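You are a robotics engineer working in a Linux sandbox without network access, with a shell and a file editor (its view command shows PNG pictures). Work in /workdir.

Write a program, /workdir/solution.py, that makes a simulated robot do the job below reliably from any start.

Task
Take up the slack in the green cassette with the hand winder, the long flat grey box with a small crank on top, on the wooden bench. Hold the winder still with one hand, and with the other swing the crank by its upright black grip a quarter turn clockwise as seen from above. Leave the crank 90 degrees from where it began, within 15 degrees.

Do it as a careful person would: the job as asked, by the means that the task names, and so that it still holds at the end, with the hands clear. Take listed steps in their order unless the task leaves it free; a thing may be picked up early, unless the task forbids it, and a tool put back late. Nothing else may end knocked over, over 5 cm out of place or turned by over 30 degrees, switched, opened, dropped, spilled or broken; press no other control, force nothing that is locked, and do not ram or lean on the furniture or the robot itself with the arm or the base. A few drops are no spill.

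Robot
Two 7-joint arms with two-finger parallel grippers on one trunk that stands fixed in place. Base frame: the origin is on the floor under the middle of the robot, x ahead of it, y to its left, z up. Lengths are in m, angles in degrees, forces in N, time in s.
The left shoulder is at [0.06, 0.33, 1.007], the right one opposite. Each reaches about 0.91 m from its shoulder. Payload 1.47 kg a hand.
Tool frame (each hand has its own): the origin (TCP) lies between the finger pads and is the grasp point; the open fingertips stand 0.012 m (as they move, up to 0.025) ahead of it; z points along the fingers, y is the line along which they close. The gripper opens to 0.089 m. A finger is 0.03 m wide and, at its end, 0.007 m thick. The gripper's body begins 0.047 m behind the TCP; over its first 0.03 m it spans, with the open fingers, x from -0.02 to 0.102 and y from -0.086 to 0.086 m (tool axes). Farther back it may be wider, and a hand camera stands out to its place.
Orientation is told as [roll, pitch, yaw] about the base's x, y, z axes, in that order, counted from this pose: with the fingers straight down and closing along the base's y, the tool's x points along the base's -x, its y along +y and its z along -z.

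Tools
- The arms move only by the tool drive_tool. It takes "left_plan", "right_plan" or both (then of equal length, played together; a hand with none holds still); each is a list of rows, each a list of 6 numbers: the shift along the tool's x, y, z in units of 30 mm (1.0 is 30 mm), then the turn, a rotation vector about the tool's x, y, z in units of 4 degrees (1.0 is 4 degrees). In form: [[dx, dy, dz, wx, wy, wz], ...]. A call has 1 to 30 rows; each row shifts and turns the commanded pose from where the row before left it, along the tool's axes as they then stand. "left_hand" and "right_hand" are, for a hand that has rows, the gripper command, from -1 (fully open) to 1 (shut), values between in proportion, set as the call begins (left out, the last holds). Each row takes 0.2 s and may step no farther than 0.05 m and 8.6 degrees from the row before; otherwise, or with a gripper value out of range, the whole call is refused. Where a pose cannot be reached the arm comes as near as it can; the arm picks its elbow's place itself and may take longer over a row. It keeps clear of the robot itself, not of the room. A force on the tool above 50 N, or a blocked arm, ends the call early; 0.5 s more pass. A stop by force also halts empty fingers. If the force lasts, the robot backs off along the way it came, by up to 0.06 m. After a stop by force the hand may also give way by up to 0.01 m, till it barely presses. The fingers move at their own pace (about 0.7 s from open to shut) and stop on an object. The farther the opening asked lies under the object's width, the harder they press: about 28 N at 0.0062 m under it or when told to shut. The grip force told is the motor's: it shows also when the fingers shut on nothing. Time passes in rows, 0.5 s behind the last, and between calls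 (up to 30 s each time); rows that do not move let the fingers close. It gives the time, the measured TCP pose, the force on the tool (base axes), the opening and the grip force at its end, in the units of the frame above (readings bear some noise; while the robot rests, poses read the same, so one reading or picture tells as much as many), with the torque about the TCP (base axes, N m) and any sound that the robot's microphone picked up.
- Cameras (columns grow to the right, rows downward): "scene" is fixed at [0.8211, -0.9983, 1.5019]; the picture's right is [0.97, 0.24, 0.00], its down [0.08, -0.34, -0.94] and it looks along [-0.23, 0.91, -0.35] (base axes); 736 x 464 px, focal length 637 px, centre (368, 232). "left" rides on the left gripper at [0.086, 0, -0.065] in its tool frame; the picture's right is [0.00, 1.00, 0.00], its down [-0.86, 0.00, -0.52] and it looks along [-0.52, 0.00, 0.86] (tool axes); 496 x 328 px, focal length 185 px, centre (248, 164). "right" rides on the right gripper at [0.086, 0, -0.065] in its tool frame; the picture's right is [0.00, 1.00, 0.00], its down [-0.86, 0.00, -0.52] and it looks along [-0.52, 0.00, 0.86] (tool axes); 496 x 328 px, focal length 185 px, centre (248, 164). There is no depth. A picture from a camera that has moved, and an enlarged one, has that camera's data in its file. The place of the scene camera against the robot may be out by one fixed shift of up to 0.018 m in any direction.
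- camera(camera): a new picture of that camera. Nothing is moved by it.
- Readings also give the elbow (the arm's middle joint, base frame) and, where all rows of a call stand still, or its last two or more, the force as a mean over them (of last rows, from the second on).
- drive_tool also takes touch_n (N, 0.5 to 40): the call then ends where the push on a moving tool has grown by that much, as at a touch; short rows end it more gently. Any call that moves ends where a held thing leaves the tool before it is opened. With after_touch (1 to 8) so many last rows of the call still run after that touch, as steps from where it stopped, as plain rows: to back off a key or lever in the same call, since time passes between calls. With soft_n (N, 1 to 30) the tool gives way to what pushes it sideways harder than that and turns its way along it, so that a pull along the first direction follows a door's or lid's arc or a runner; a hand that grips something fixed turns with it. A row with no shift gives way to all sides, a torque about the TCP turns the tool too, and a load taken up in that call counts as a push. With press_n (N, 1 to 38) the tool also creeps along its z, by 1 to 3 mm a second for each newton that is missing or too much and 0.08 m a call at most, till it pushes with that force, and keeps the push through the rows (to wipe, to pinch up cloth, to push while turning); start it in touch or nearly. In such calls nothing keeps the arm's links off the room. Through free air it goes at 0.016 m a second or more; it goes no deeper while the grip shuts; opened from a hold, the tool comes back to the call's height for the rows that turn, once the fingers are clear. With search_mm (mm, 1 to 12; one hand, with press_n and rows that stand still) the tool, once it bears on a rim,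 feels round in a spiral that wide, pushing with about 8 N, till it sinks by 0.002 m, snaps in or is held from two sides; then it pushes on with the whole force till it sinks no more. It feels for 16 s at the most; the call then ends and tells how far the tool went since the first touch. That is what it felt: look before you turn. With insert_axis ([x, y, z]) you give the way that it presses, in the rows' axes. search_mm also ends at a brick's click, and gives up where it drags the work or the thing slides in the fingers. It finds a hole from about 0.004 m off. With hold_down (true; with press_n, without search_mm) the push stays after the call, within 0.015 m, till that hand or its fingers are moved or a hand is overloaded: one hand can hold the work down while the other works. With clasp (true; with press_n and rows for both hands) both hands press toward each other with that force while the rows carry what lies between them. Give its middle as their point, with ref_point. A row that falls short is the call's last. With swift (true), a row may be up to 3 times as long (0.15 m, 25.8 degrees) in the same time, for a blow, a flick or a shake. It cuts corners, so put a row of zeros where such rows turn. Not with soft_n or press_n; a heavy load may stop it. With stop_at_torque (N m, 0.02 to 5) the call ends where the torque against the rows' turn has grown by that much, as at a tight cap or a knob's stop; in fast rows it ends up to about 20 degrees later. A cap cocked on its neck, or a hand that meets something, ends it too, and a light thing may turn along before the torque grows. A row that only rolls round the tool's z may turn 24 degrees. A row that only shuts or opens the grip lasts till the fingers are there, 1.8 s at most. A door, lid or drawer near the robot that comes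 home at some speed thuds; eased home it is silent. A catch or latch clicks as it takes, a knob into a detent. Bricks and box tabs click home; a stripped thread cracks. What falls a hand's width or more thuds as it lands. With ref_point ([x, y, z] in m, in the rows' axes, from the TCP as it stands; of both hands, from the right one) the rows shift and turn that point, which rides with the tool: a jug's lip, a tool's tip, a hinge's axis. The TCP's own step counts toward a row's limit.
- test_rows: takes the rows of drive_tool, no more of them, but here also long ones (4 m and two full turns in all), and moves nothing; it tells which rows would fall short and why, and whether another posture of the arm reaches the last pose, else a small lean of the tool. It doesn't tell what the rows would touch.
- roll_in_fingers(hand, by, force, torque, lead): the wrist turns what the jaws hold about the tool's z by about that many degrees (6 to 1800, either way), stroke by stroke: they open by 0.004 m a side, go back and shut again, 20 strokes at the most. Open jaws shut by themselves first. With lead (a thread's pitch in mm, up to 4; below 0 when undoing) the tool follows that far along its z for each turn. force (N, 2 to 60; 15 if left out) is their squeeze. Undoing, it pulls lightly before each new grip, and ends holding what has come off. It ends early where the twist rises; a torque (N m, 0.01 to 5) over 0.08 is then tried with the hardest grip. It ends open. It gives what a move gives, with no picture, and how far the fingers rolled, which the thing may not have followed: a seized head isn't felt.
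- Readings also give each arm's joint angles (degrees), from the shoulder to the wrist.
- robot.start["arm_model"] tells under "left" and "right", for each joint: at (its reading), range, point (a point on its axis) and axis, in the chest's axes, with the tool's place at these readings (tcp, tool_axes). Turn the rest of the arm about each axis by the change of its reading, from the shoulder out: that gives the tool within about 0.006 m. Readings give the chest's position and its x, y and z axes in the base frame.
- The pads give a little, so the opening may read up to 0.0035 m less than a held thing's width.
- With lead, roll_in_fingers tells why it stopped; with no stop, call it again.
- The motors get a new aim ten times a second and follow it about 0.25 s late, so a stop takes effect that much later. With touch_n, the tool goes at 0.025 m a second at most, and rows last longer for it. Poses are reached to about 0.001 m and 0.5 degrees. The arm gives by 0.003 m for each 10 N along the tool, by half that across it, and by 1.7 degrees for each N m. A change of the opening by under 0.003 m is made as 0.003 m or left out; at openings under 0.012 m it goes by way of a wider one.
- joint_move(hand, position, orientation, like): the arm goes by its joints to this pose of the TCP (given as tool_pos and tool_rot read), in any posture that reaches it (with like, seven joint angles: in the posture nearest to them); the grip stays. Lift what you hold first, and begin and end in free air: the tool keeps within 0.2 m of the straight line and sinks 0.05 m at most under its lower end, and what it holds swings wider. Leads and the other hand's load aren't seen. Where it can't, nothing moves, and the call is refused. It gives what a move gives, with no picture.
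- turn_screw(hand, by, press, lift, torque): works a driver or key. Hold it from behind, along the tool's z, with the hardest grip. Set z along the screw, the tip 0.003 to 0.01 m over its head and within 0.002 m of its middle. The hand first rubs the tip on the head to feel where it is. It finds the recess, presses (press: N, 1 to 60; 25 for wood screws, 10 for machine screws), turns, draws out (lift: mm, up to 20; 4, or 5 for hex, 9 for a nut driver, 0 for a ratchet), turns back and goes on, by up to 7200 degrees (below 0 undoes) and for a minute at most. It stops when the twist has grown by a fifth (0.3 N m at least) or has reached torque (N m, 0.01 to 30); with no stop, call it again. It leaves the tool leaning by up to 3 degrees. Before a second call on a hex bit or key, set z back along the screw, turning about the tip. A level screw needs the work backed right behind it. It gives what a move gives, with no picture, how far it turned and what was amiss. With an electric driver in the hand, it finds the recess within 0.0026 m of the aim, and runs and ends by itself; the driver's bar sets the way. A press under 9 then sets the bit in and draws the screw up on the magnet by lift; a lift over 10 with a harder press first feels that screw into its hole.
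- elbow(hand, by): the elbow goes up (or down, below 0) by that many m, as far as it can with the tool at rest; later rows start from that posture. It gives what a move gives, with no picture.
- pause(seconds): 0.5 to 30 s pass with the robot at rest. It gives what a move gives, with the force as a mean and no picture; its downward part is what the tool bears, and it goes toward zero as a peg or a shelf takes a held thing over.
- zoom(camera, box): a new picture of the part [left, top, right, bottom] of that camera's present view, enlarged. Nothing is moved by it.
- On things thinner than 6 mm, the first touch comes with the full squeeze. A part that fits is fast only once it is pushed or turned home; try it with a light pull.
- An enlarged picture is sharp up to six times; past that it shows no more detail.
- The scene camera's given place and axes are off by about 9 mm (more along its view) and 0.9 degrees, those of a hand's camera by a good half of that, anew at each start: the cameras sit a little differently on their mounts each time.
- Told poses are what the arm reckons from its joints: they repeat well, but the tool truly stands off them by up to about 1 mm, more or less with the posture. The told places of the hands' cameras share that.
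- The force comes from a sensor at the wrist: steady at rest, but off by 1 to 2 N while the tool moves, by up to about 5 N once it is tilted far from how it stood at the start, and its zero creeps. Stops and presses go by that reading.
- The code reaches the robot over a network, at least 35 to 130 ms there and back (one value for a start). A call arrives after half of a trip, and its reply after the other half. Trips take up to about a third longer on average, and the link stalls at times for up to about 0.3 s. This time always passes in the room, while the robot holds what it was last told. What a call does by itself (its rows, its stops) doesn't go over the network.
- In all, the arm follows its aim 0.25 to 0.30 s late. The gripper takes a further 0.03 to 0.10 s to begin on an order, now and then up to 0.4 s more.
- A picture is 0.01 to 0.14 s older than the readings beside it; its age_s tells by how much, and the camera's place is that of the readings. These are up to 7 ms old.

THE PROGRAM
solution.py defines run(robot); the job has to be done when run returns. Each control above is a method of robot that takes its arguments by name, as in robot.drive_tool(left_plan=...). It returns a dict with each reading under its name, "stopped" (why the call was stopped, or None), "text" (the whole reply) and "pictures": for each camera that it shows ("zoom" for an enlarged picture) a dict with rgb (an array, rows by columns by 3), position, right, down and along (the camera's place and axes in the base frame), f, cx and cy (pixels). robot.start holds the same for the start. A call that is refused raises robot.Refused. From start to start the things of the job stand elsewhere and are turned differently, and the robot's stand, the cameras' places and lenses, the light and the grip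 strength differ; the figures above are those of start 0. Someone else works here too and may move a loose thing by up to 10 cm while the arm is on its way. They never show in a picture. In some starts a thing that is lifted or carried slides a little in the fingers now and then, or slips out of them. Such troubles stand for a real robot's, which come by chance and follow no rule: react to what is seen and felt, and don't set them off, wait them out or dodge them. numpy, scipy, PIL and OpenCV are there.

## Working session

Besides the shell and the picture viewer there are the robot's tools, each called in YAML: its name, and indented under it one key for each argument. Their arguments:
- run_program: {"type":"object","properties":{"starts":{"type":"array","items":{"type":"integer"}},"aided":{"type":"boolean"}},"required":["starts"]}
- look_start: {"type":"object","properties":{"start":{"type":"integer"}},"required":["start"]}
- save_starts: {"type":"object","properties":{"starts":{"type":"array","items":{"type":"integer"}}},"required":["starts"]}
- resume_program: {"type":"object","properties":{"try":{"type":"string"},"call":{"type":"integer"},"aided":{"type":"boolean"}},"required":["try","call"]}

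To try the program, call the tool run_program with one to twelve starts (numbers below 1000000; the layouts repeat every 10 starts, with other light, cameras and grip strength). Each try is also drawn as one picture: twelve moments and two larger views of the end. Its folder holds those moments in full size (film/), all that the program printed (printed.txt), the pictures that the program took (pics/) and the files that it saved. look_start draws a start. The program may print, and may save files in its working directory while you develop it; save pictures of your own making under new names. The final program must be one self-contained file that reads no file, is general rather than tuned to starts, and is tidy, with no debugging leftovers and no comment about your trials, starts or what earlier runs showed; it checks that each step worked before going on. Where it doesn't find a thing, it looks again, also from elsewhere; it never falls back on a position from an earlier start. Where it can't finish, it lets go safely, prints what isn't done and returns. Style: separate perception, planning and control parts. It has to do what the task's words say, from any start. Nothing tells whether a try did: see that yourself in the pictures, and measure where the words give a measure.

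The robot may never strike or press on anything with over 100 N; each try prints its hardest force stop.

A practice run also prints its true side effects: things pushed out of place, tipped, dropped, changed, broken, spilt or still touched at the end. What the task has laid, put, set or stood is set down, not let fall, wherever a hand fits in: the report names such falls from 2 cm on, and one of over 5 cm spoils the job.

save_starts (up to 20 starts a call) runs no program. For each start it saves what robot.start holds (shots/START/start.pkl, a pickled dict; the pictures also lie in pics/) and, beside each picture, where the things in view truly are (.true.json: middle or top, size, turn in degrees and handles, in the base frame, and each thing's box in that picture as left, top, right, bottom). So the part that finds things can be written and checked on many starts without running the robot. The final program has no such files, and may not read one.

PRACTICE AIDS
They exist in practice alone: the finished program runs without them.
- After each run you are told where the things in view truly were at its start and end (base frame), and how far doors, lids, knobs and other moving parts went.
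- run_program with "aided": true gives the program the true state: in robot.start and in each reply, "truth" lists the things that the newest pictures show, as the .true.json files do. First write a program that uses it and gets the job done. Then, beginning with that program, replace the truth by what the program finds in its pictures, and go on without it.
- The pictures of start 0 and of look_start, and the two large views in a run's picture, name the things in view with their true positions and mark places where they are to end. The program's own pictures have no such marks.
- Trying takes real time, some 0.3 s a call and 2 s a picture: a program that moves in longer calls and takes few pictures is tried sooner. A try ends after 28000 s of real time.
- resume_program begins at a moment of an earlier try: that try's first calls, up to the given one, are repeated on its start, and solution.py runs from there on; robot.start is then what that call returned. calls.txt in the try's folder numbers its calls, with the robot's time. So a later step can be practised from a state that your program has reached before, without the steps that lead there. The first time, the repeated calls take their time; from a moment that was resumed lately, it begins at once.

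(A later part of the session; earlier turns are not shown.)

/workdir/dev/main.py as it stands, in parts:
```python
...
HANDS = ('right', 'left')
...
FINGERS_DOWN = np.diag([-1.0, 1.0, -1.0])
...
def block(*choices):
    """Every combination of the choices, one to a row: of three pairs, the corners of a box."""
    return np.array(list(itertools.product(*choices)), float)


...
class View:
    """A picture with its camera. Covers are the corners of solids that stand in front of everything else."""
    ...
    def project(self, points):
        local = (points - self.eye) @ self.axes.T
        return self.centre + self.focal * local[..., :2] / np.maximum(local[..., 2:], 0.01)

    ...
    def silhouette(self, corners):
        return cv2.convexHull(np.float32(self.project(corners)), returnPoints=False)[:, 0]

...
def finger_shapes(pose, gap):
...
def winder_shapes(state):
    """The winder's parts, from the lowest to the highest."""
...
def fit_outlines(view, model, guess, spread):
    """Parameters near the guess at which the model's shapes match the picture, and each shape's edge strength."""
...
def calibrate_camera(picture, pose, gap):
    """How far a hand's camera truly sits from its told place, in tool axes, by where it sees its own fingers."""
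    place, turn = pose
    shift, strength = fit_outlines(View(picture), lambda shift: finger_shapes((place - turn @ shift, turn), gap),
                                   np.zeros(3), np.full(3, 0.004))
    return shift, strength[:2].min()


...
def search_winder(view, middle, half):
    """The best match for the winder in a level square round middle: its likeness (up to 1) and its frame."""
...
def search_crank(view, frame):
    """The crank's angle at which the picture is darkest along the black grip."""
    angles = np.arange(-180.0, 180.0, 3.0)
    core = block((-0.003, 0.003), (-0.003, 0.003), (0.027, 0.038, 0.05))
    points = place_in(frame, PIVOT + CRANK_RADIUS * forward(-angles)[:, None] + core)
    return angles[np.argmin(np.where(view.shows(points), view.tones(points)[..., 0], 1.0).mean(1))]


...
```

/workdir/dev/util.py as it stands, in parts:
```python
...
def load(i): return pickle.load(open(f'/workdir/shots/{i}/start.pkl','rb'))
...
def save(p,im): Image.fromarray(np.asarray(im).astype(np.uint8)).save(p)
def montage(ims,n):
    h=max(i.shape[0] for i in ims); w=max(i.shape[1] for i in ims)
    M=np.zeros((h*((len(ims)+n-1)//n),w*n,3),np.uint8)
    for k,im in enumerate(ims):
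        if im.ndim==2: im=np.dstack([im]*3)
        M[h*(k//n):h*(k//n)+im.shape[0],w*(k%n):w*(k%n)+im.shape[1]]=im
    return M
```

```bash
cd /workdir && grep -E "state|plan|camera" runs/020_start20/log.txt | cut -c1-140 | head -22; echo; grep -v TEXT runs/020_start24/log.txt | grep -E " left |plan" | grep -v camera | sed -E "s/\{.*\}//" | cut -c1-150
```

```text
5 camera right
    state [0.7562, 0.1315, 0.904, 190.0364, 0.8196] turned 0.0 | true [0.753, 0.121, 0.87] yaw -170.0 tilt 0 crank 0.0
    plan 3.56 right [-0.03, 0.042, -129.937, 64.0] [-185.   30.] bench [ 0.655  0.309  0.869 -0.012]
15 camera right
    state [0.7527, 0.121, 0.8868, 190.1127, 0.8195] turned 0.0 | true [0.753, 0.121, 0.87] yaw -170.0 tilt 0 crank 0.0
16 camera right
17 camera left
    state [0.7523, 0.1201, 0.8842, 189.8386, 0.1231] turned 0.0 | true [0.753, 0.121, 0.87] yaw -170.0 tilt 0 crank 0.0
    plan 4.63 right [-0.03, 0.042, -130.284, 50.0] [-185.9   30. ] bench [ 0.655  0.309  0.869 -0.012]
27 camera right
    state [0.7531, 0.1217, 0.8856, 189.6907, 0.1231] turned 0.0 | true [0.753, 0.121, 0.87] yaw -170.0 tilt 0 crank 0.0
29 camera right
    state [0.7531, 0.1211, 0.886, 190.0587, 0.1232] turned 0.0 | true [0.753, 0.121, 0.87] yaw -170.0 tilt 0 crank 0.0
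33 camera right
    state [0.7531, 0.1208, 0.8857, 190.009, 0.1228] turned 0.0 | true [0.753, 0.121, 0.87] yaw -170.0 tilt 0 crank -0.0
34 camera left
    state [0.7525, 0.1197, 0.8828, 189.7948, -0.5053] turned 0.0 | true [0.753, 0.121, 0.87] yaw -170.0 tilt 0 crank -0.0
36 camera left
    state [0.7523, 0.1197, 0.8825, 189.8233, -0.7563] turned 0.0 | true [0.753, 0.121, 0.87] yaw -170.0 tilt 0 crank -0.0
38 camera left
    state [0.7528, 0.1196, 0.8816, 189.8178, -0.5353] turned 0.2 | true [0.753, 0.121, 0.87] yaw -170.0 tilt 0 crank -0.0
42 camera left

9 t22.1 joint_move left 0  pos [0.3515, -0.1661, 1.1216] gap 0.0889 FL [-0.1, 0.9, 0.8] FR [0.8, -0.2, 0.1]  
10 t23.6 joint_move left 0  pos [0.4091, -0.3048, 1.147] gap 0.0889 FL [1.0, 0.4, 2.6] FR [0.3, -0.1, 0.0]  
11 t25.5 joint_move left 0  pos [0.5894, -0.3008, 1.0295] gap 0.0889 FL [2.2, -2.1, 3.0] FR [0.2, -0.4, -0.1]  
12 t26.8 joint_move left 0  pos [0.5944, -0.2728, 0.9881] gap 0.0889 FL [1.8, -2.7, 2.3] FR [0.2, 0.0, 0.0]  
    plan 2.54 left [-0.03, -0.042, -276.415, 70.0] [-209.4   30. ] bench [  0.634  -0.212   0.85  -44.294]
14 t30.5 drive_tool left 8  pos [0.6057, -0.2991, 0.94] gap 0.0 FL [1.5, -2.5, 2.0] FR [0.0, 0.0, 0.1]  
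16 t32.6 drive_tool left 3  pos [0.607, -0.2975, 0.9217] gap 0.0 FL [1.8, -2.5, 2.0] FR [0.2, -0.1, 0.0]  
17 t34.5 drive_tool left 9  pos [0.6073, -0.2983, 0.9134] gap 0.0 FL [2.2, -2.7, 2.7] FR [-0.1, -0.1, 0.1] stopped in row 7 (left hand): the force on 
18 t36.4 drive_tool left 6  pos [0.607, -0.2974, 0.9127] gap 0.0 FL [2.9, -4.8, 21.1] FR [-0.2, -0.2, 0.1]  
44 t79.6 drive_tool left 6  pos [0.6077, -0.2985, 0.9136] gap 0.0 FL [0.5, -1.4, 4.8] FR [0.1, 0.3, -0.3]  
45 t81.9 drive_tool left 8  pos [0.5894, -0.2605, 1.0069] gap 0.0 FL [1.8, -2.4, 1.8] FR [0.6, 0.3, 0.0]  
```

View /workdir/runs/020_start24/film.png

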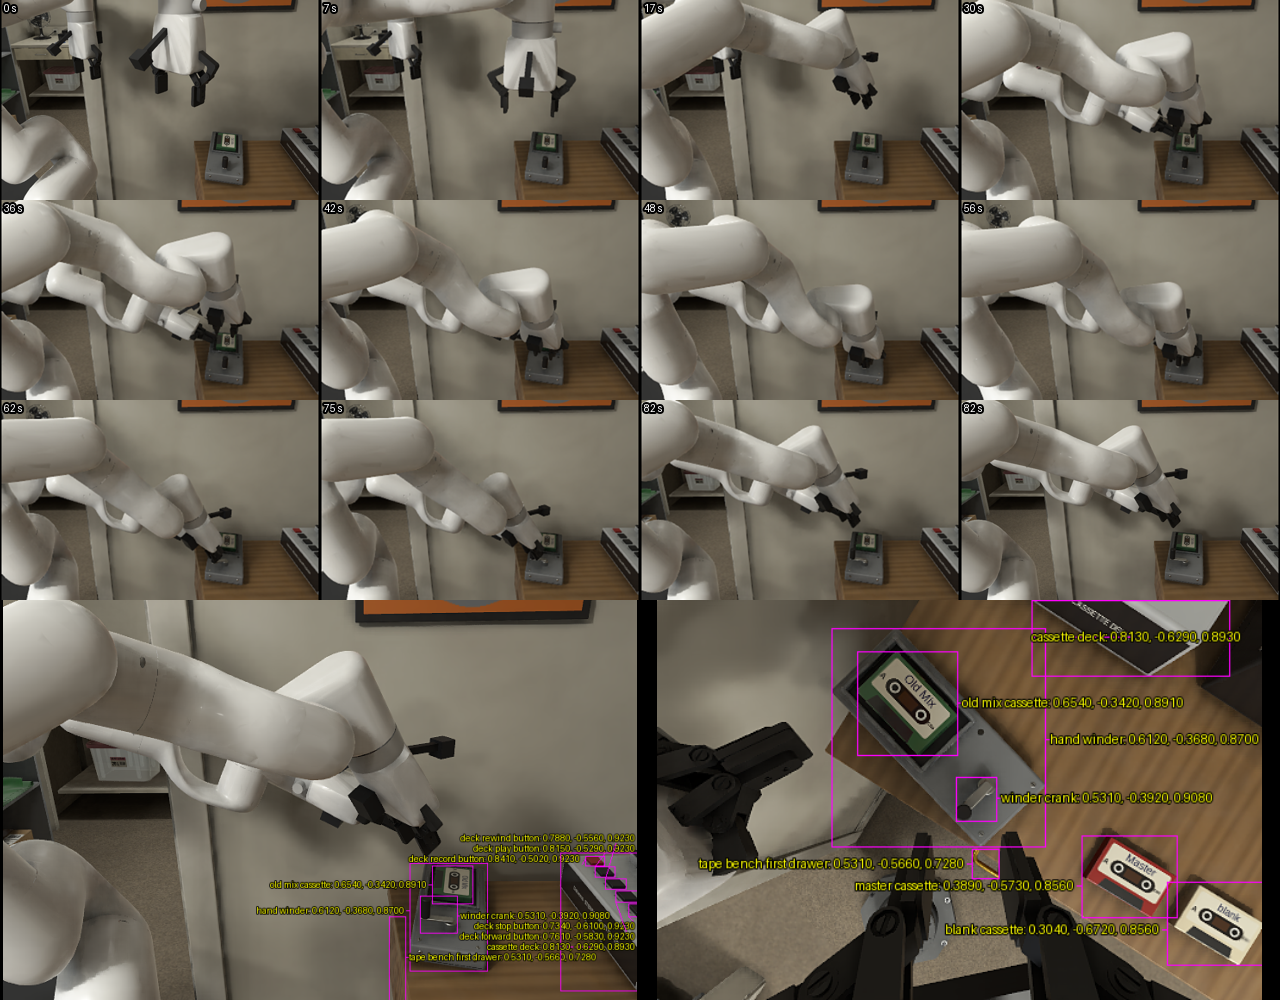

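```bash
cd /workdir && cat > dev/looks.py <<'EOF'
import os; os.environ['OMP_NUM_THREADS']='1'; os.environ['OPENBLAS_NUM_THREADS']='1'
import sys,pickle,glob; sys.path.insert(0,'/workdir/dev')
from util import save,montage
from main import *
np.set_printoptions(precision=3,suppress=True,linewidth=200)
W={0:(0.753,0.121,-170),1:(0.843,0.122,-73),2:(0.717,0.089,-97),3:(0.782,0.237,-97),4:(0.612,-0.368,-148),5:(0.855,-0.016,-94),6:(0.811,-0.058,-158),7:(0.697,0.157,-85),8:(0.79,0.241,-99),9:(0.787,0.171,-75)}
def true_frame(d):
    i=int(d.split('start')[1]); return np.array([*W[i%10][:2],0.885,W[i%10][2]])
def looks(d): return pickle.load(open(d+'/looks.pkl','rb'))
def view_of(l):
    covers=[s.corners for h in HANDS for s in finger_shapes(*l['poses'][h][:2])]; c=l['camera']
    return View(l['picture'],l['poses'][c][0][1]@l['mounts'][c][0] if c in HANDS else 0.0,covers)
def draw(l,state,k=2):
    v=view_of(l); im=cv2.resize(np.clip(l['picture']['rgb']*(110/l['picture']['rgb'].mean()),0,255).astype(np.uint8),None,fx=k,fy=k,interpolation=cv2.INTER_CUBIC)
    for s in winder_shapes(state): cv2.polylines(im,[np.int32((v.project(s.corners[v.silhouette(s.corners)])+0.5)*k)],True,(255,0,255),1)
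    return im
EOF
python3 - <<'EOF'
import sys; sys.path.insert(0,'/workdir/dev')
from looks import *
d='/workdir/runs/020_start20'; L=looks(d); w=true_frame(d)
for l in L[:3]: print(l['camera'],search_winder(view_of(l),np.array([0.65,0,0.885,0]),0.75))
l=L[3]; v=view_of(l); print(l['mounts'],v.eye)
sp=(0.005,0.005,0.006,3,6,0.002,0.002,1)
for rise in (0,0.025):
    m,f=search_winder(v,w+[0,0,rise,0],0.32); print(rise,m,f,search_crank(v,f)); print('  ',*fit_outlines(v,winder_shapes,np.r_[f,search_crank(v,f),0,0,0],sp))
st,s=fit_outlines(v,winder_shapes,np.r_[w,0,0,0,0],sp); print(st,s)
save('/workdir/dev/v1.png',montage([draw(l,np.r_[w,0,0,0,0])[100:520,200:800],draw(l,np.r_[0.7562, 0.1315, 0.904, 190.0364, 0.8196,0,0,0])[100:520,200:800]],2))
EOF
```

```text
right (np.float32(0.739431), array([  0.746,   0.116,   0.885, 192.   ]))
left (np.float32(0.7734025), array([  0.744,   0.12 ,   0.885, 186.   ]))
scene (np.float32(0.65377903), array([0.848, 0.123, 0.885, 6.   ]))
{'right': (array([ 0.007,  0.002, -0.003]), np.float64(0.06092327599066126)), 'left': (array([-0.004,  0.004, -0.004]), np.float64(0.533562844862997))} [0.749 0.121 1.192]
0 0.763253 [  0.763   0.131   0.885 192.   ] 9.0
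   [  0.756   0.131   0.904 190.079   1.171  -0.     -0.     -0.04 ] [0.367 0.658 0.332 0.494 0.    0.475]
0.025 0.8207315 [  0.755   0.13    0.91  192.   ] 9.0
   [  0.756   0.131   0.905 190.064   1.248  -0.     -0.      0.011] [0.372 0.655 0.335 0.5   0.    0.421]
[   0.756    0.131    0.904 -170.031    0.258   -0.      -0.       0.028] [0.366 0.664 0.331 0.492 0.    0.474]
```

View /workdir/dev/v1.png

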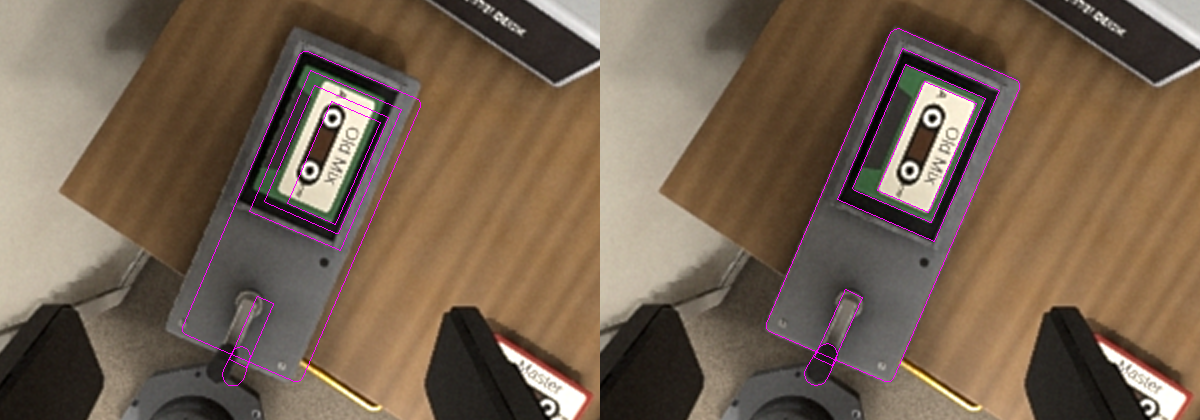

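```bash
cd /workdir && python3 - <<'EOF'
import sys; sys.path.insert(0,'/workdir/dev')
from looks import *
from util import load
np.set_printoptions(precision=4,suppress=True,linewidth=200)
L=looks('/workdir/runs/020_start20'); ims=[]
for l in L[:8]:
    if l['camera']=='right':
        c=calibrate_camera(l['picture'],*l['poses']['right'][:2]); print(l['n'],l['mounts']['right'],c,l['picture'].get('age_s'))
R=[]
for i in range(80):
    s=load(i)
    for h in HANDS:
        pose=(np.array(s[h+'_tool_pos']),Rotation.from_euler('xyz',s[h+'_tool_rot'],degrees=True).as_matrix()@FINGERS_DOWN)
        sh,st=calibrate_camera(s['pictures'][h],pose,s[h+'_finger_gap']); R.append([i,h=='left',st,*sh])
R=np.array(R); o=np.argsort(R[:,2]); print(R[o[:12]]); g=R[:,2]>0.35; print(g.mean(),R[g,3:].std(0),np.abs(R[g,3:]).max(0),R[g,3:].mean(0))
EOF
```

```text
0 (array([ 0.0072,  0.002 , -0.0034]), np.float64(0.06092327599066126)) (array([ 0.0072,  0.002 , -0.0034]), np.float64(0.06092327599066126)) 0.028
5 (array([ 0.0072,  0.002 , -0.0034]), np.float64(0.06092327599066126)) (array([0.0036, 0.0043, 0.0019]), np.float64(-0.03414486779332149)) 0.039
15 (array([-0.0095,  0.0094,  0.009 ]), np.float64(0.6412520131120502)) (array([-0.0095,  0.0094,  0.009 ]), np.float64(0.6412520131120502)) 0.04
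16 (array([-0.0095,  0.0094,  0.009 ]), np.float64(0.6412520131120502)) (array([-0.0093,  0.0094,  0.009 ]), np.float64(0.6315356051170393)) 0.037
27 (array([-0.0097,  0.0096,  0.0089]), np.float64(0.6491955485923055)) (array([-0.0097,  0.0096,  0.0089]), np.float64(0.6491955485923055)) 0.041
[[28.      1.      0.0418  0.0025 -0.0023  0.0037]
 [72.      0.      0.0473  0.0031 -0.0023 -0.0015]
 [66.      0.      0.0493  0.0048 -0.0011  0.0012]
 [20.      0.      0.0653  0.0072  0.002  -0.0036]
 [ 6.      0.      0.0775  0.0022 -0.003  -0.0063]
 [26.      0.      0.1228  0.0005  0.0048 -0.0048]
 [46.      1.      0.1299  0.0074  0.0045  0.0023]
 [46.      0.      0.1366  0.0046 -0.0005  0.0038]
 [76.      0.      0.1458  0.0019  0.0021  0.0045]
 [56.      0.      0.1585 -0.0038  0.0028  0.0006]
 [36.      0.      0.1664  0.0003 -0.     -0.0061]
 [16.      0.      0.1752  0.0024  0.0003 -0.0071]]
0.90625 [0.0035 0.0034 0.005 ] [0.0122 0.011  0.0132] [-0.0006  0.0002 -0.0002]
```

```bash
cd /workdir && cat > dev/t_cal2.py <<'EOF'
import sys,time; sys.path.insert(0,'/workdir/dev')
from looks import *
from multiprocessing import Pool
np.set_printoptions(precision=1,suppress=True,linewidth=200)
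def cal(picture,pose,gap,seeds,spread):
    place,turn=pose; v=View(picture); best=(np.zeros(3),-1)
    for s in seeds:
        sh,st=fit_outlines(v,lambda shift:finger_shapes((place-turn@shift,turn),gap),s,np.full(3,spread))
        if st[:2].min()>best[1]: best=(sh,st[:2].min())
        if best[1]>0.45: break
    return best
Z=np.zeros((1,3)); C=np.r_[Z,block(*[(-0.007,0.007)]*3)]
def job(d):
    rng=np.random.default_rng(int(d.split('start')[1])); out=[]; L=looks(d)
    for h in HANDS:
        ref=L[-1]['mounts'][h]
        if ref[1]<0.4: print('weak ref',d,h,ref); continue
        for l in [l for l in L if l['camera']==h][:4]:
            pose,gap=l['poses'][h][:2]
            if gap<0.03: continue
            want=rng.normal(0,0.0065,3).clip(-0.014,0.014); pic=dict(l['picture']); pic['position']=np.array(pic['position'])+pose[1]@(ref[0]-want)
            row=[l['n']==0,gap]
            for seeds,sp in ((Z,0.004),(Z,0.008),(C,0.004)):
                t=time.time(); sh,st=cal(pic,pose,gap,seeds,sp); row+=[np.linalg.norm(sh-want),st,time.time()-t]
            out.append(row+list(sh-want))
    return out
if __name__=='__main__':
    with Pool(2) as p: R=np.array(sum(p.map(job,sorted(glob.glob('/workdir/runs/01[79]_*')+glob.glob('/workdir/runs/020_*'))),[]))
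    for name,m in (('start',R[:,0]==1),('open',(R[:,0]==0)&(R[:,1]>0.08)),('loose',R[:,1]<0.08)):
        for k,meth in enumerate(('narrow','wide','multi')):
            e,s,t=R[m][:,2+3*k:5+3*k].T; ok=s>0.3
            print(name,meth,len(e),'accepted',ok.sum(),'err med/max mm',np.round([np.median(e[ok])*1e3,e[ok].max()*1e3],1),'best wrong strength %.2f'%s[e>0.004].max(initial=0),'t %.2f'%t.mean())
        ok=m&(R[:,9]>0.3); print('   bias',R[ok,-3:].mean(0)*1e3,R[ok,-3:].std(0)*1e3)
EOF
time python3 dev/t_cal2.py
```

```text
start narrow 52 accepted 38 err med/max mm [1.2 2. ] best wrong strength 0.26 t 0.05
start wide 52 accepted 48 err med/max mm [1.2 2. ] best wrong strength 0.23 t 0.07
start multi 52 accepted 50 err med/max mm [1.2 2. ] best wrong strength 0.18 t 0.15
   bias [-0.3 -0.   0.1] [0.7 0.8 0.4]
open narrow 56 accepted 47 err med/max mm [0.2 8.9] best wrong strength 0.44 t 0.06
open wide 56 accepted 54 err med/max mm [0.1 7.4] best wrong strength 0.41 t 0.07
open multi 56 accepted 55 err med/max mm [0.1 2.8] best wrong strength 0.30 t 0.13
   bias [ 0.1 -0.1 -0. ] [0.4 0.3 0.4]
loose narrow 52 accepted 42 err med/max mm [1.1 7.8] best wrong strength 0.30 t 0.04
loose wide 52 accepted 49 err med/max mm [1.1 2.1] best wrong strength 0.04 t 0.04
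loose multi 52 accepted 51 err med/max mm [1.1 2.1] best wrong strength 0.00 t 0.13
   bias [ 0.3  0.  -0.7] [0.5 0.3 0.7]
real	0m20.780s
user	0m38.888s
sys	0m0.690s
```

```bash
cd /workdir && cat dev/build.sh && sed -n 1,420p dev/main.py
```

```text
#!/bin/bash
cd /workdir
if [ "$1" = dev ]; then cat dev/main.py dev/tail.py > solution.py; else cp dev/main.py solution.py; fi
python3 -c "import ast;ast.parse(open('/workdir/solution.py').read())" && echo built $1
"""Take up the slack in the cassette: hold the hand winder still and swing its crank a quarter turn clockwise.

One hand presses its shut fingertips on the rim of the winder's tray. The other pinches the crank's grip and
carries it round the pivot in short strokes, turning with it, so that the grip never twists in the pads.

Lengths are in metres and angles in degrees; joint angles are in radians. A frame is (x, y, z, yaw). A pose is
(place of the TCP, matrix of the tool's axes). The winder's state is its frame, then the crank's clockwise angle,
then the cassette's shift (x, y, yaw) in the tray.
"""
import itertools
from collections import namedtuple

import cv2
import numpy as np
from scipy import ndimage
from scipy.optimize import minimize
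from scipy.spatial.distance import cdist
from scipy.spatial.transform import Rotation

# The job
QUARTER_TURN = 90.0
TURN_AIM = 4.0
TURN_ACCEPTED = 8.0
STROKE = 30.0
HOLD_FORCE = 24.0
ATTEMPTS = 6

# The winder, from the middle of its top face, with x toward the crank
USUAL_TOP = 0.885
BODY_HEIGHT = 0.035
RIM_TOP = 0.006
RIM_SPOTS = ([(x, y) for x in (-0.09, -0.07, -0.05, -0.03, -0.01) for y in (0.0425, -0.0425)]
             + [(-0.1145, y) for y in (-0.02, 0.0, 0.02)])
CASSETTE_TOP = 0.012
PIVOT = np.array([0.08, 0.0, 0.0])
CRANK_RADIUS = 0.038
CRANK_ARM_TOP = 0.02
GRIP_TOP = 0.055
GRIP_WIDTH = 0.016

# The room, as boxes from the bench top's front left corner, with x toward the bench's back
BENCH_BOX = ((-0.03, -3.0, -1.0), (1.0, 0.0, 0.0))
DEVICES_BOX = ((0.29, -3.0, 0.0), (1.0, 0.0, 0.11))
WALL_BOX = ((-0.455, 0.13, -1.0), (2.0, 0.3, 2.0))

# The robot
HANDS = ('right', 'left')
MAST_BOX = (np.zeros(4), (-0.3, -0.1, 0.0), (0.1, 0.1, 2.0))
FULL_GAP = 0.0888
LOOSE_GAP = 0.035
PINCH_GAP = 0.0133
CAMERA_MOUNT = np.array([0.086, 0.0, -0.065])
HEEL = np.array([-0.015, 0.0, 0.0245])  # the edge of the shut fingertips that is lowest when the tool leans
FINGERS_DOWN = np.diag([-1.0, 1.0, -1.0])
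LINK_BALLS = np.array([  # last joint before it, x, outward, z, radius: from the shoulder, all joints at zero
    (2, 0, -0.075, 0, 0.062), (2, 0, -0.075, 0.1, 0.062), (2, 0, 0, 0.12, 0.058), (2, 0, 0, 0.19, 0.052),
    (3, 0.025, 0, 0.245, 0.055), (3, 0.0525, -0.015, 0.293, 0.058),
    (4, 0.0525, 0.07, 0.293, 0.058), (4, 0.015, 0.075, 0.33, 0.055), (4, -0.025, 0.07, 0.365, 0.055),
    (4, -0.025, 0, 0.365, 0.055), (4, -0.025, 0.01, 0.43, 0.052),
    (5, -0.025, 0, 0.49, 0.05), (5, -0.025, 0, 0.54, 0.048), (5, -0.025, 0.05, 0.575, 0.045),
    (5, -0.025, 0.055, 0.6355, 0.05), (6, -0.025, -0.015, 0.6355, 0.05), (6, -0.101, 0, 0.625, 0.052),
    (6, -0.06, -0.015, 0.665, 0.045), (6, -0.101, 0, 0.68, 0.045)])


# ----------------------------------------------------------------------------------------------------------------
# Geometry
# ----------------------------------------------------------------------------------------------------------------

UP = np.array([0.0, 0.0, 1.0])


def wrap(angle):
    return (angle + 180.0) % 360.0 - 180.0


def spin(yaw):
    return Rotation.from_euler('z', yaw, degrees=True).as_matrix()


def forward(heading):
    heading = np.radians(heading)
    return np.stack([np.cos(heading), np.sin(heading), np.zeros_like(heading)], -1)


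def bearing(way):
    return np.degrees(np.arctan2(way[..., 1], way[..., 0]))


def aim(heading, tilt):
    """Tool axes with the fingers leaning by tilt from straight down toward heading, and the camera on top."""
    angles = np.stack(np.broadcast_arrays(heading, 180.0 - tilt, 180.0), -1)
    return Rotation.from_euler('ZYZ', angles, degrees=True).as_matrix()


def place_in(frame, points):
    return np.asarray(points, float) @ spin(frame[3]).T + frame[:3]


def seen_from(frame, points):
    return (points - frame[:3]) @ spin(frame[3])


def block(*choices):
    """Every combination of the choices, one to a row: of three pairs, the corners of a box."""
    return np.array(list(itertools.product(*choices)), float)


def finger_reach(gap):
    """How far the fingertips stand ahead of the TCP."""
    return HEEL[2] - 0.0125 * (gap / FULL_GAP) ** 3


# ----------------------------------------------------------------------------------------------------------------
# Perception
# ----------------------------------------------------------------------------------------------------------------

BRIGHT, WARM, GREEN = TONES = np.array([[1 / 3, 1 / 3, 1 / 3], [1, 0, -1], [-1, 2, -1]])
CELL = 0.004

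# A convex solid, and the colour by which it differs from what lies round it (None: it only hides things)
Shape = namedtuple('Shape', 'corners contrast')
BODY, TRAY, CASSETTE, LABEL, CRANK_ARM, GRIP = range(6)


class View:
    """A picture with its camera. Covers are the corners of solids that stand in front of everything else."""

    def __init__(self, picture, shift=0.0, covers=()):
        self.eye = np.asarray(picture['position'], float) + shift
        self.axes = np.array([picture[axis] for axis in ('right', 'down', 'along')], float)
        self.focal = picture['f']
        self.centre = np.array([picture['cx'], picture['cy']]) - 0.5
        rgb = cv2.GaussianBlur(np.asarray(picture['rgb'], np.float32), (0, 0), 0.7)
        self.rgb = rgb / max(float(rgb.mean()), 1.0)
        self.covered = np.ones(rgb.shape[:2], np.uint8)
        self.covered[2:-2, 2:-2] = 0
        for corners in covers:
            if ((corners - self.eye) @ self.axes[2]).min() > 0.02:
                self.paint(self.covered, corners)

    def project(self, points):
        local = (points - self.eye) @ self.axes.T
        return self.centre + self.focal * local[..., :2] / np.maximum(local[..., 2:], 0.01)

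    def sample(self, pixels):
        return cv2.remap(self.rgb, np.float32(pixels), None, cv2.INTER_CUBIC, borderMode=cv2.BORDER_REPLICATE)

    def tones(self, points):
        """Brightness, warmth and greenness at a two-dimensional array of points."""
        tones = self.sample(self.project(points)) @ TONES.T
        tones[..., 1:] /= np.abs(tones[..., :1]) + 0.15
        return tones

    def shows(self, points, mask=None):
        mask = self.covered if mask is None else mask
        pixels = np.clip(np.round(self.project(points)), 0, np.array(mask.shape[::-1]) - 1).astype(int)
        return mask[pixels[..., 1], pixels[..., 0]] == 0

    def silhouette(self, corners):
        return cv2.convexHull(np.float32(self.project(corners)), returnPoints=False)[:, 0]

    def paint(self, mask, corners):
        cv2.fillConvexPoly(mask, np.int32(np.round(self.project(corners[self.silhouette(corners)]))), 1)


def finger_shapes(pose, gap):
    inner, tip = gap / 2 + 0.0004, finger_reach(gap)
    profile = [(0.015, -0.04), (0.015, -0.003), (0.0141, -0.0009), (0.012, 0.0)]
    layers = [(0.0, -0.0004), (0.002, 0.0), (0.007, 0.0)]
    pad = np.array([(side * x, inner + y, tip + z + dz) for x, z in profile for y, dz in layers for side in (1, -1)])
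    link = np.r_[block((-0.018, 0.018), (inner - 0.002, inner + 0.022), (tip - 0.06, tip - 0.043)),
                 block([0.016], (inner, inner + 0.011), [tip - 0.017])]
    place, turn = pose
    return [Shape(corners * [1, side, 1] @ turn.T + place, contrast)
            for corners, contrast in ((pad, -4 * BRIGHT), (link, None)) for side in (1, -1)]


def winder_shapes(state):
    """The winder's parts, from the lowest to the highest."""
    bevels = sorted({*itertools.permutations((0, 0.005, 0.005)), *itertools.permutations((0.0015, 0.0015, 0.005))})
    body = np.concatenate([block((dx - 0.1296, 0.1296 - dx), (dy - 0.055, 0.055 - dy), (dz - 0.032, -dz))
                           for dx, dy, dz in bevels])
    cassette = np.array([state[5] - 0.05, state[6], CASSETTE_TOP, state[7]])
    crank = np.r_[PIVOT, -state[4]]
    ring = [CRANK_RADIUS, 0, 0] + 0.0075 * forward(np.arange(0, 360, 22.5))
    parts = [(body, -4 * WARM),
             (block((-0.112, 0.012), (-0.04, 0.04), [RIM_TOP]), -3 * BRIGHT),
             (place_in(cassette, block((-0.05, 0.05), (-0.032, 0.032), (-CASSETTE_TOP, 0))), 2 * GREEN),
             (place_in(cassette, block((-0.044, 0.044), (-0.0142, 0.0273), [0])), 1.5 * BRIGHT),
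             (place_in(crank, block((-0.009, 0.044), (-0.007, 0.007), (0.014, CRANK_ARM_TOP))), None),
             (place_in(crank, np.r_[ring + CRANK_ARM_TOP * UP, ring + GRIP_TOP * UP]), -4 * BRIGHT)]
    return [Shape(place_in(state, corners), contrast) for corners, contrast in parts]


def trace_outlines(view, shapes):
    """Points on the visible outlines: for each, the two corners it lies between, how far along, and its shape."""
    hidden = view.covered.copy()
    first = np.cumsum([0] + [len(shape.corners) for shape in shapes])
    found = []
    for index, (corners, contrast) in reversed(list(enumerate(shapes))):
        if contrast is not None:
            ring = view.silhouette(corners)
            ring = np.r_[ring, ring[0]]
            run = np.r_[0, np.cumsum(np.linalg.norm(np.diff(view.project(corners[ring]), axis=0), axis=1))]
            at = np.interp(np.arange(1, run[-1] - 0.01, 2.0), run, np.arange(len(ring)))
            a, b, share = ring[at.astype(int)], ring[at.astype(int) + 1], at % 1
            seen = view.shows(corners[a] + (corners[b] - corners[a]) * share[:, None], cv2.dilate(hidden, None))
            found.append([a[seen] + first[index], b[seen] + first[index], share[seen], np.full(seen.sum(), index)])
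        view.paint(hidden, corners)
    return [np.concatenate(column) for column in zip(*found)]


def edge_profiles(view, spots, normals, contrasts, reach):
    """How much each place across an outline looks like its edge, in quarter pixels from -reach to reach."""
    offsets = np.arange(-reach - 4, reach + 5) / 4
    lines = view.sample(spots[:, None] + offsets[:, None] * normals[:, None])
    lines = (lines * contrasts[:, None]).sum(2) / (0.3 + lines.mean((1, 2)))[:, None]
    steps = lines[:, :-8] - lines[:, 8:]
    return steps / (1 + np.abs(steps))


def read_profiles(profiles, offsets):
    last = profiles.shape[1] - 1
    at = np.clip(last / 2 + 4 * offsets, 0, last - 0.001)
    rows, low = np.arange(len(profiles)), at.astype(int)
    return profiles[rows, low] + (profiles[rows, low + 1] - profiles[rows, low]) * (at - low)


def best_change(profiles, gain, so_far, scale):
    """Cross-entropy search for the change of the parameters that lays the outlines on the strongest edges."""
    random = np.random.default_rng(0)
    mean, cov = np.zeros(len(gain)), np.eye(len(gain)) * scale ** 2
    for _ in range(12):
        sway = np.sqrt((gain * (cov @ gain)).sum(0).mean())
        smooth = ndimage.gaussian_filter1d(profiles, sway + 0.5, axis=1)
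        changes = random.multivariate_normal(mean, cov, 400)
        score = read_profiles(smooth, changes @ gain).sum(1) - ((so_far + changes) ** 2).sum(1)
        elite = changes[np.argsort(-score)[:30]]
        mean, cov = elite.mean(0), 0.25 * cov + np.cov(elite.T)
    return mean


def fit_outlines(view, model, guess, spread):
    """Parameters near the guess at which the model's shapes match the picture, and each shape's edge strength."""
    guess, spread = np.array(guess, float), np.array(spread, float)

    def pixels(change):
        return view.project(np.concatenate([shape.corners for shape in model(guess + change * spread)]))

    change = np.zeros(len(guess))
    for scale in (1.0, 0.3, 0.12):
        shapes = model(guess + change * spread)
        a, b, share, owner = trace_outlines(view, shapes)
        if len(owner) < 20:
            return guess, np.zeros(len(shapes))
        share, corners = share[:, None], pixels(change)
        along = corners[b] - corners[a]
        normals = along[:, ::-1] * [1, -1] / np.linalg.norm(along, axis=1, keepdims=True)
        slopes = np.array([(pixels(change + nudge) - corners) / 0.01 for nudge in 0.01 * np.eye(len(guess))])
        gain = ((slopes[:, a] * (1 - share) + slopes[:, b] * share) * normals).sum(2)
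        reach = int(12 * min(scale * np.linalg.norm(gain, axis=0).max() + 1, 30))
        contrasts = np.array([shapes[index].contrast for index in owner])
        profiles = edge_profiles(view, corners[a] + along * share, normals, contrasts, reach)
        step = best_change(profiles, gain, change, scale)
        change = change + step
    strength = np.bincount(owner, read_profiles(profiles, step @ gain), len(shapes))
    return guess + change * spread, strength / np.maximum(np.bincount(owner, minlength=len(shapes)), 10)


def calibrate_camera(picture, pose, gap):
    """How far a hand's camera truly sits from its told place, in tool axes, by where it sees its own fingers."""
    place, turn = pose
    shift, strength = fit_outlines(View(picture), lambda shift: finger_shapes((place - turn @ shift, turn), gap),
                                   np.zeros(3), np.full(3, 0.004))
    return shift, strength[:2].min()


def level_grid(middle, yaw, height, half):
    ticks = np.arange(-half, half, CELL)
    x, y = np.meshgrid(ticks, ticks)
    return place_in(np.r_[middle[:2], height, yaw], np.dstack([x, y, np.zeros_like(x)]))


def weigh_tones(tones):
    weighed = np.dstack([0.3 * np.log(np.maximum(tones[..., 0], 0) + 0.3), 0.8 * tones[..., 1], 2 * tones[..., 2]])
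    return cv2.GaussianBlur(np.float32(weighed), (0, 0), 1.0)


def winder_pattern():
    """The winder from above, on wood: grey body, dark tray, green cassette, its label and its window."""
    x, y = np.meshgrid(np.arange(-37, 38) * CELL, np.arange(-18, 19) * CELL)
    pattern = np.tile([0.9, 0.55, 0.0], x.shape + (1,))
    for middle_x, middle_y, half_x, half_y, tones in (
            (0, 0, 0.13, 0.055, (0.9, 0.1, 0)), (-0.05, 0, 0.062, 0.04, (0.2, 0.1, 0)),
            (-0.05, 0, 0.05, 0.032, (0.6, 0.1, 0.55)), (-0.05, 0.007, 0.044, 0.021, (2, 0.2, 0.08)),
            (-0.05, 0.003, 0.032, 0.008, (0.8, 0.3, 0))):
        pattern[(abs(x - middle_x) <= half_x) & (abs(y - middle_y) <= half_y)] = tones
    return weigh_tones(pattern)


def search_winder(view, middle, half):
    """The best match for the winder in a level square round middle: its likeness (up to 1) and its frame."""
    pattern = winder_pattern()
    inner = tuple(slice(size // 2, -(size // 2)) for size in pattern.shape[:2])
    best = (-1.0, np.r_[middle[:3], 0.0])
    for yaw in range(0, 180, 6):
        points = level_grid(middle, yaw, middle[2] + 0.008, half)
        tones, seen = view.tones(points), view.shows(points)
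        tones[~seen] = (1.0, 0.4, 0.0)
        tones = weigh_tones(tones)
        for turned, template in ((0, pattern), (180, pattern[::-1, ::-1].copy())):
            match = np.where(seen[inner], cv2.matchTemplate(tones, template, cv2.TM_CCOEFF_NORMED), -1)
            at = np.unravel_index(np.argmax(match), match.shape)
            if match[at] > best[0]:
                best = (match[at], np.r_[points[inner][at][:2], middle[2], yaw + turned])
    return best


def search_crank(view, frame):
    """The crank's angle at which the picture is darkest along the black grip."""
    angles = np.arange(-180.0, 180.0, 3.0)
    core = block((-0.003, 0.003), (-0.003, 0.003), (0.027, 0.038, 0.05))
    points = place_in(frame, PIVOT + CRANK_RADIUS * forward(-angles)[:, None] + core)
    return angles[np.argmin(np.where(view.shows(points), view.tones(points)[..., 0], 1.0).mean(1))]


def fit_winder(view, frame, angle):
    """The winder's state close to a frame and the strength of the match, or None if the picture doesn't agree."""
    known = angle is not None
    guess = np.r_[frame[:4], angle if known else search_crank(view, frame), 0, 0, 0]
    spread = (0.005, 0.005, 0.006, 3, 0.01 if known else 6, 0.002, 0.002, 1)
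    state, strength = fit_outlines(view, winder_shapes, guess, spread)
    if strength[[BODY, TRAY, LABEL]].mean() < 0.25:
        return None
    if not known and strength[GRIP] < 0.2:
        guess = np.r_[state[:4], search_crank(view, state), state[5:]]
        state, strength = fit_outlines(view, winder_shapes, guess, (0.001, 0.001, 0.002, 1, 6, 0.001, 0.001, 1))
    return (state, strength.sum()) if known or strength[GRIP] >= 0.15 else None


def measure_winder(view, last, angle=None):
    """The winder's state, at the frame last known or moved from there, or None. A given crank angle is kept."""
    fits = [fit_winder(view, frame, angle) for frame in (last, search_winder(view, last, 0.32)[1])]
    fits = [fit for fit in fits if fit is not None]
    return max(fits, key=lambda fit: fit[1])[0] if fits else None


def search_bench(view, winder):
    """The corner that encloses the wood round the winder most tightly, in a picture from above."""
    height = winder[2] - BODY_HEIGHT
    hidden = view.covered.copy()
    view.paint(hidden, place_in(winder, block((-0.135, 0.135), (-0.06, 0.06), (-BODY_HEIGHT, RIM_TOP))))
    top = block((0.03, 0.05, 0.07), (-0.03, 0.03), [0])
    beside = block(np.linspace(-0.15, 0.17, 17), (-0.1, -0.08, 0.08, 0.1), [-BODY_HEIGHT])
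    grey = np.median(view.tones(place_in(winder, [top]))[..., 1])
    wood = np.percentile(view.tones(place_in(winder, [beside]))[..., 1], 70)
    bare = int(0.27 / CELL)
    best = (-np.inf, None)
    for yaw in range(-70, 71, 2):
        points = level_grid(winder, yaw, height, 0.4)
        seen = view.shows(points, hidden) & (np.linalg.norm(points[..., :2] - winder[:2], axis=2) < 0.4)
        vote = seen * np.clip(6 * ((view.tones(points)[..., 1] - grey) / max(wood - grey, 0.1) - 0.6), -1, 1)
        wooden, other = (np.maximum(part, 0)[:, ::-1].cumsum(0).cumsum(1)[:, ::-1] for part in (vote, -vote))
        other[:, :-bare] -= other[:, bare:]
        front_left = (slice(len(vote) // 2, None), slice(len(vote) // 2))
        score = (wooden - wooden[-1, 0] - 0.5 * other)[front_left]
        at = np.unravel_index(np.argmax(score), score.shape)
        if score[at] > best[0]:
            best = (score[at], np.r_[points[front_left][at], yaw])
    return best[1]


def measure_bench(view, winder):
    """The frame at the bench top's front left corner."""
    rough = search_bench(view, winder)

    def shapes(corner):
        frame = np.r_[corner[:2], rough[2], corner[2]]
        return [Shape(place_in(frame, block((0, 0.3), (-0.45, 0), [0])), 4 * WARM),
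                Shape(place_in(frame, block((0.28, 0.32), (-0.47, 0.02), [0])), None),
                Shape(place_in(frame, block((-0.02, 0.3), (-0.47, -0.43), [0])), None),
                Shape(winder_shapes(winder)[BODY].corners, None)]

    corner, strength = fit_outlines(view, shapes, rough[[0, 1, 3]], (0.006, 0.006, 1.5))
    return np.r_[corner[:2], rough[2], corner[2]] if strength[0] > 0.15 else rough


# ----------------------------------------------------------------------------------------------------------------
# Planning
# ----------------------------------------------------------------------------------------------------------------

# hold: x, y, heading (on the winder) and tilt; grip: middle heading (on the winder) and tilt; ready: joint angles
Plan = namedtuple('Plan', 'cost state holder cranker hold grip ready')


def hand_balls(gap):
    inner, tip = gap / 2, finger_reach(gap)
    balls = [(0, 0, -0.155, 0.045), (0, 0, -0.08, 0.032), (-0.045, 0, -0.095, 0.025), (-0.045, 0, -0.115, 0.025),
             (0.086, 0, -0.068, 0.022), (0.06, 0, -0.098, 0.014)]
    for y, z, radius in ((0.02, -0.12, 0.04), (0.033, -0.085, 0.032), (0.047 + inner / 2, -0.062, 0.018),
                         (inner + 0.02, tip - 0.056, 0.019), (inner + 0.008, tip - 0.035, 0.016),
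                         (inner + 0.004, tip - 0.013, 0.016)):
        balls += [(0, y, z, radius), (0, -y, z, radius)]
    return np.array(balls)


class Arm:
    """Kinematics and bulk of one arm. Every method works on many postures at once, one to a row."""

    def __init__(self, start, hand):
        model = start['arm_model'][hand]
        chest, origin = np.array(start['chest axes']), np.array(start['chest position'])
        self.side = 1 if hand == 'left' else -1
        self.home = np.radians(model['at'])
        self.low, self.high = np.radians(np.add(model['range'], [3, -3])).T
        self.low[3] = np.radians(34)
        self.points = np.array(model['point']) @ chest + origin
        self.shoulder = self.points[1]
        axes = np.array(model['axis']) @ chest
        self.axes = axes / np.linalg.norm(axes, axis=1, keepdims=True)
```

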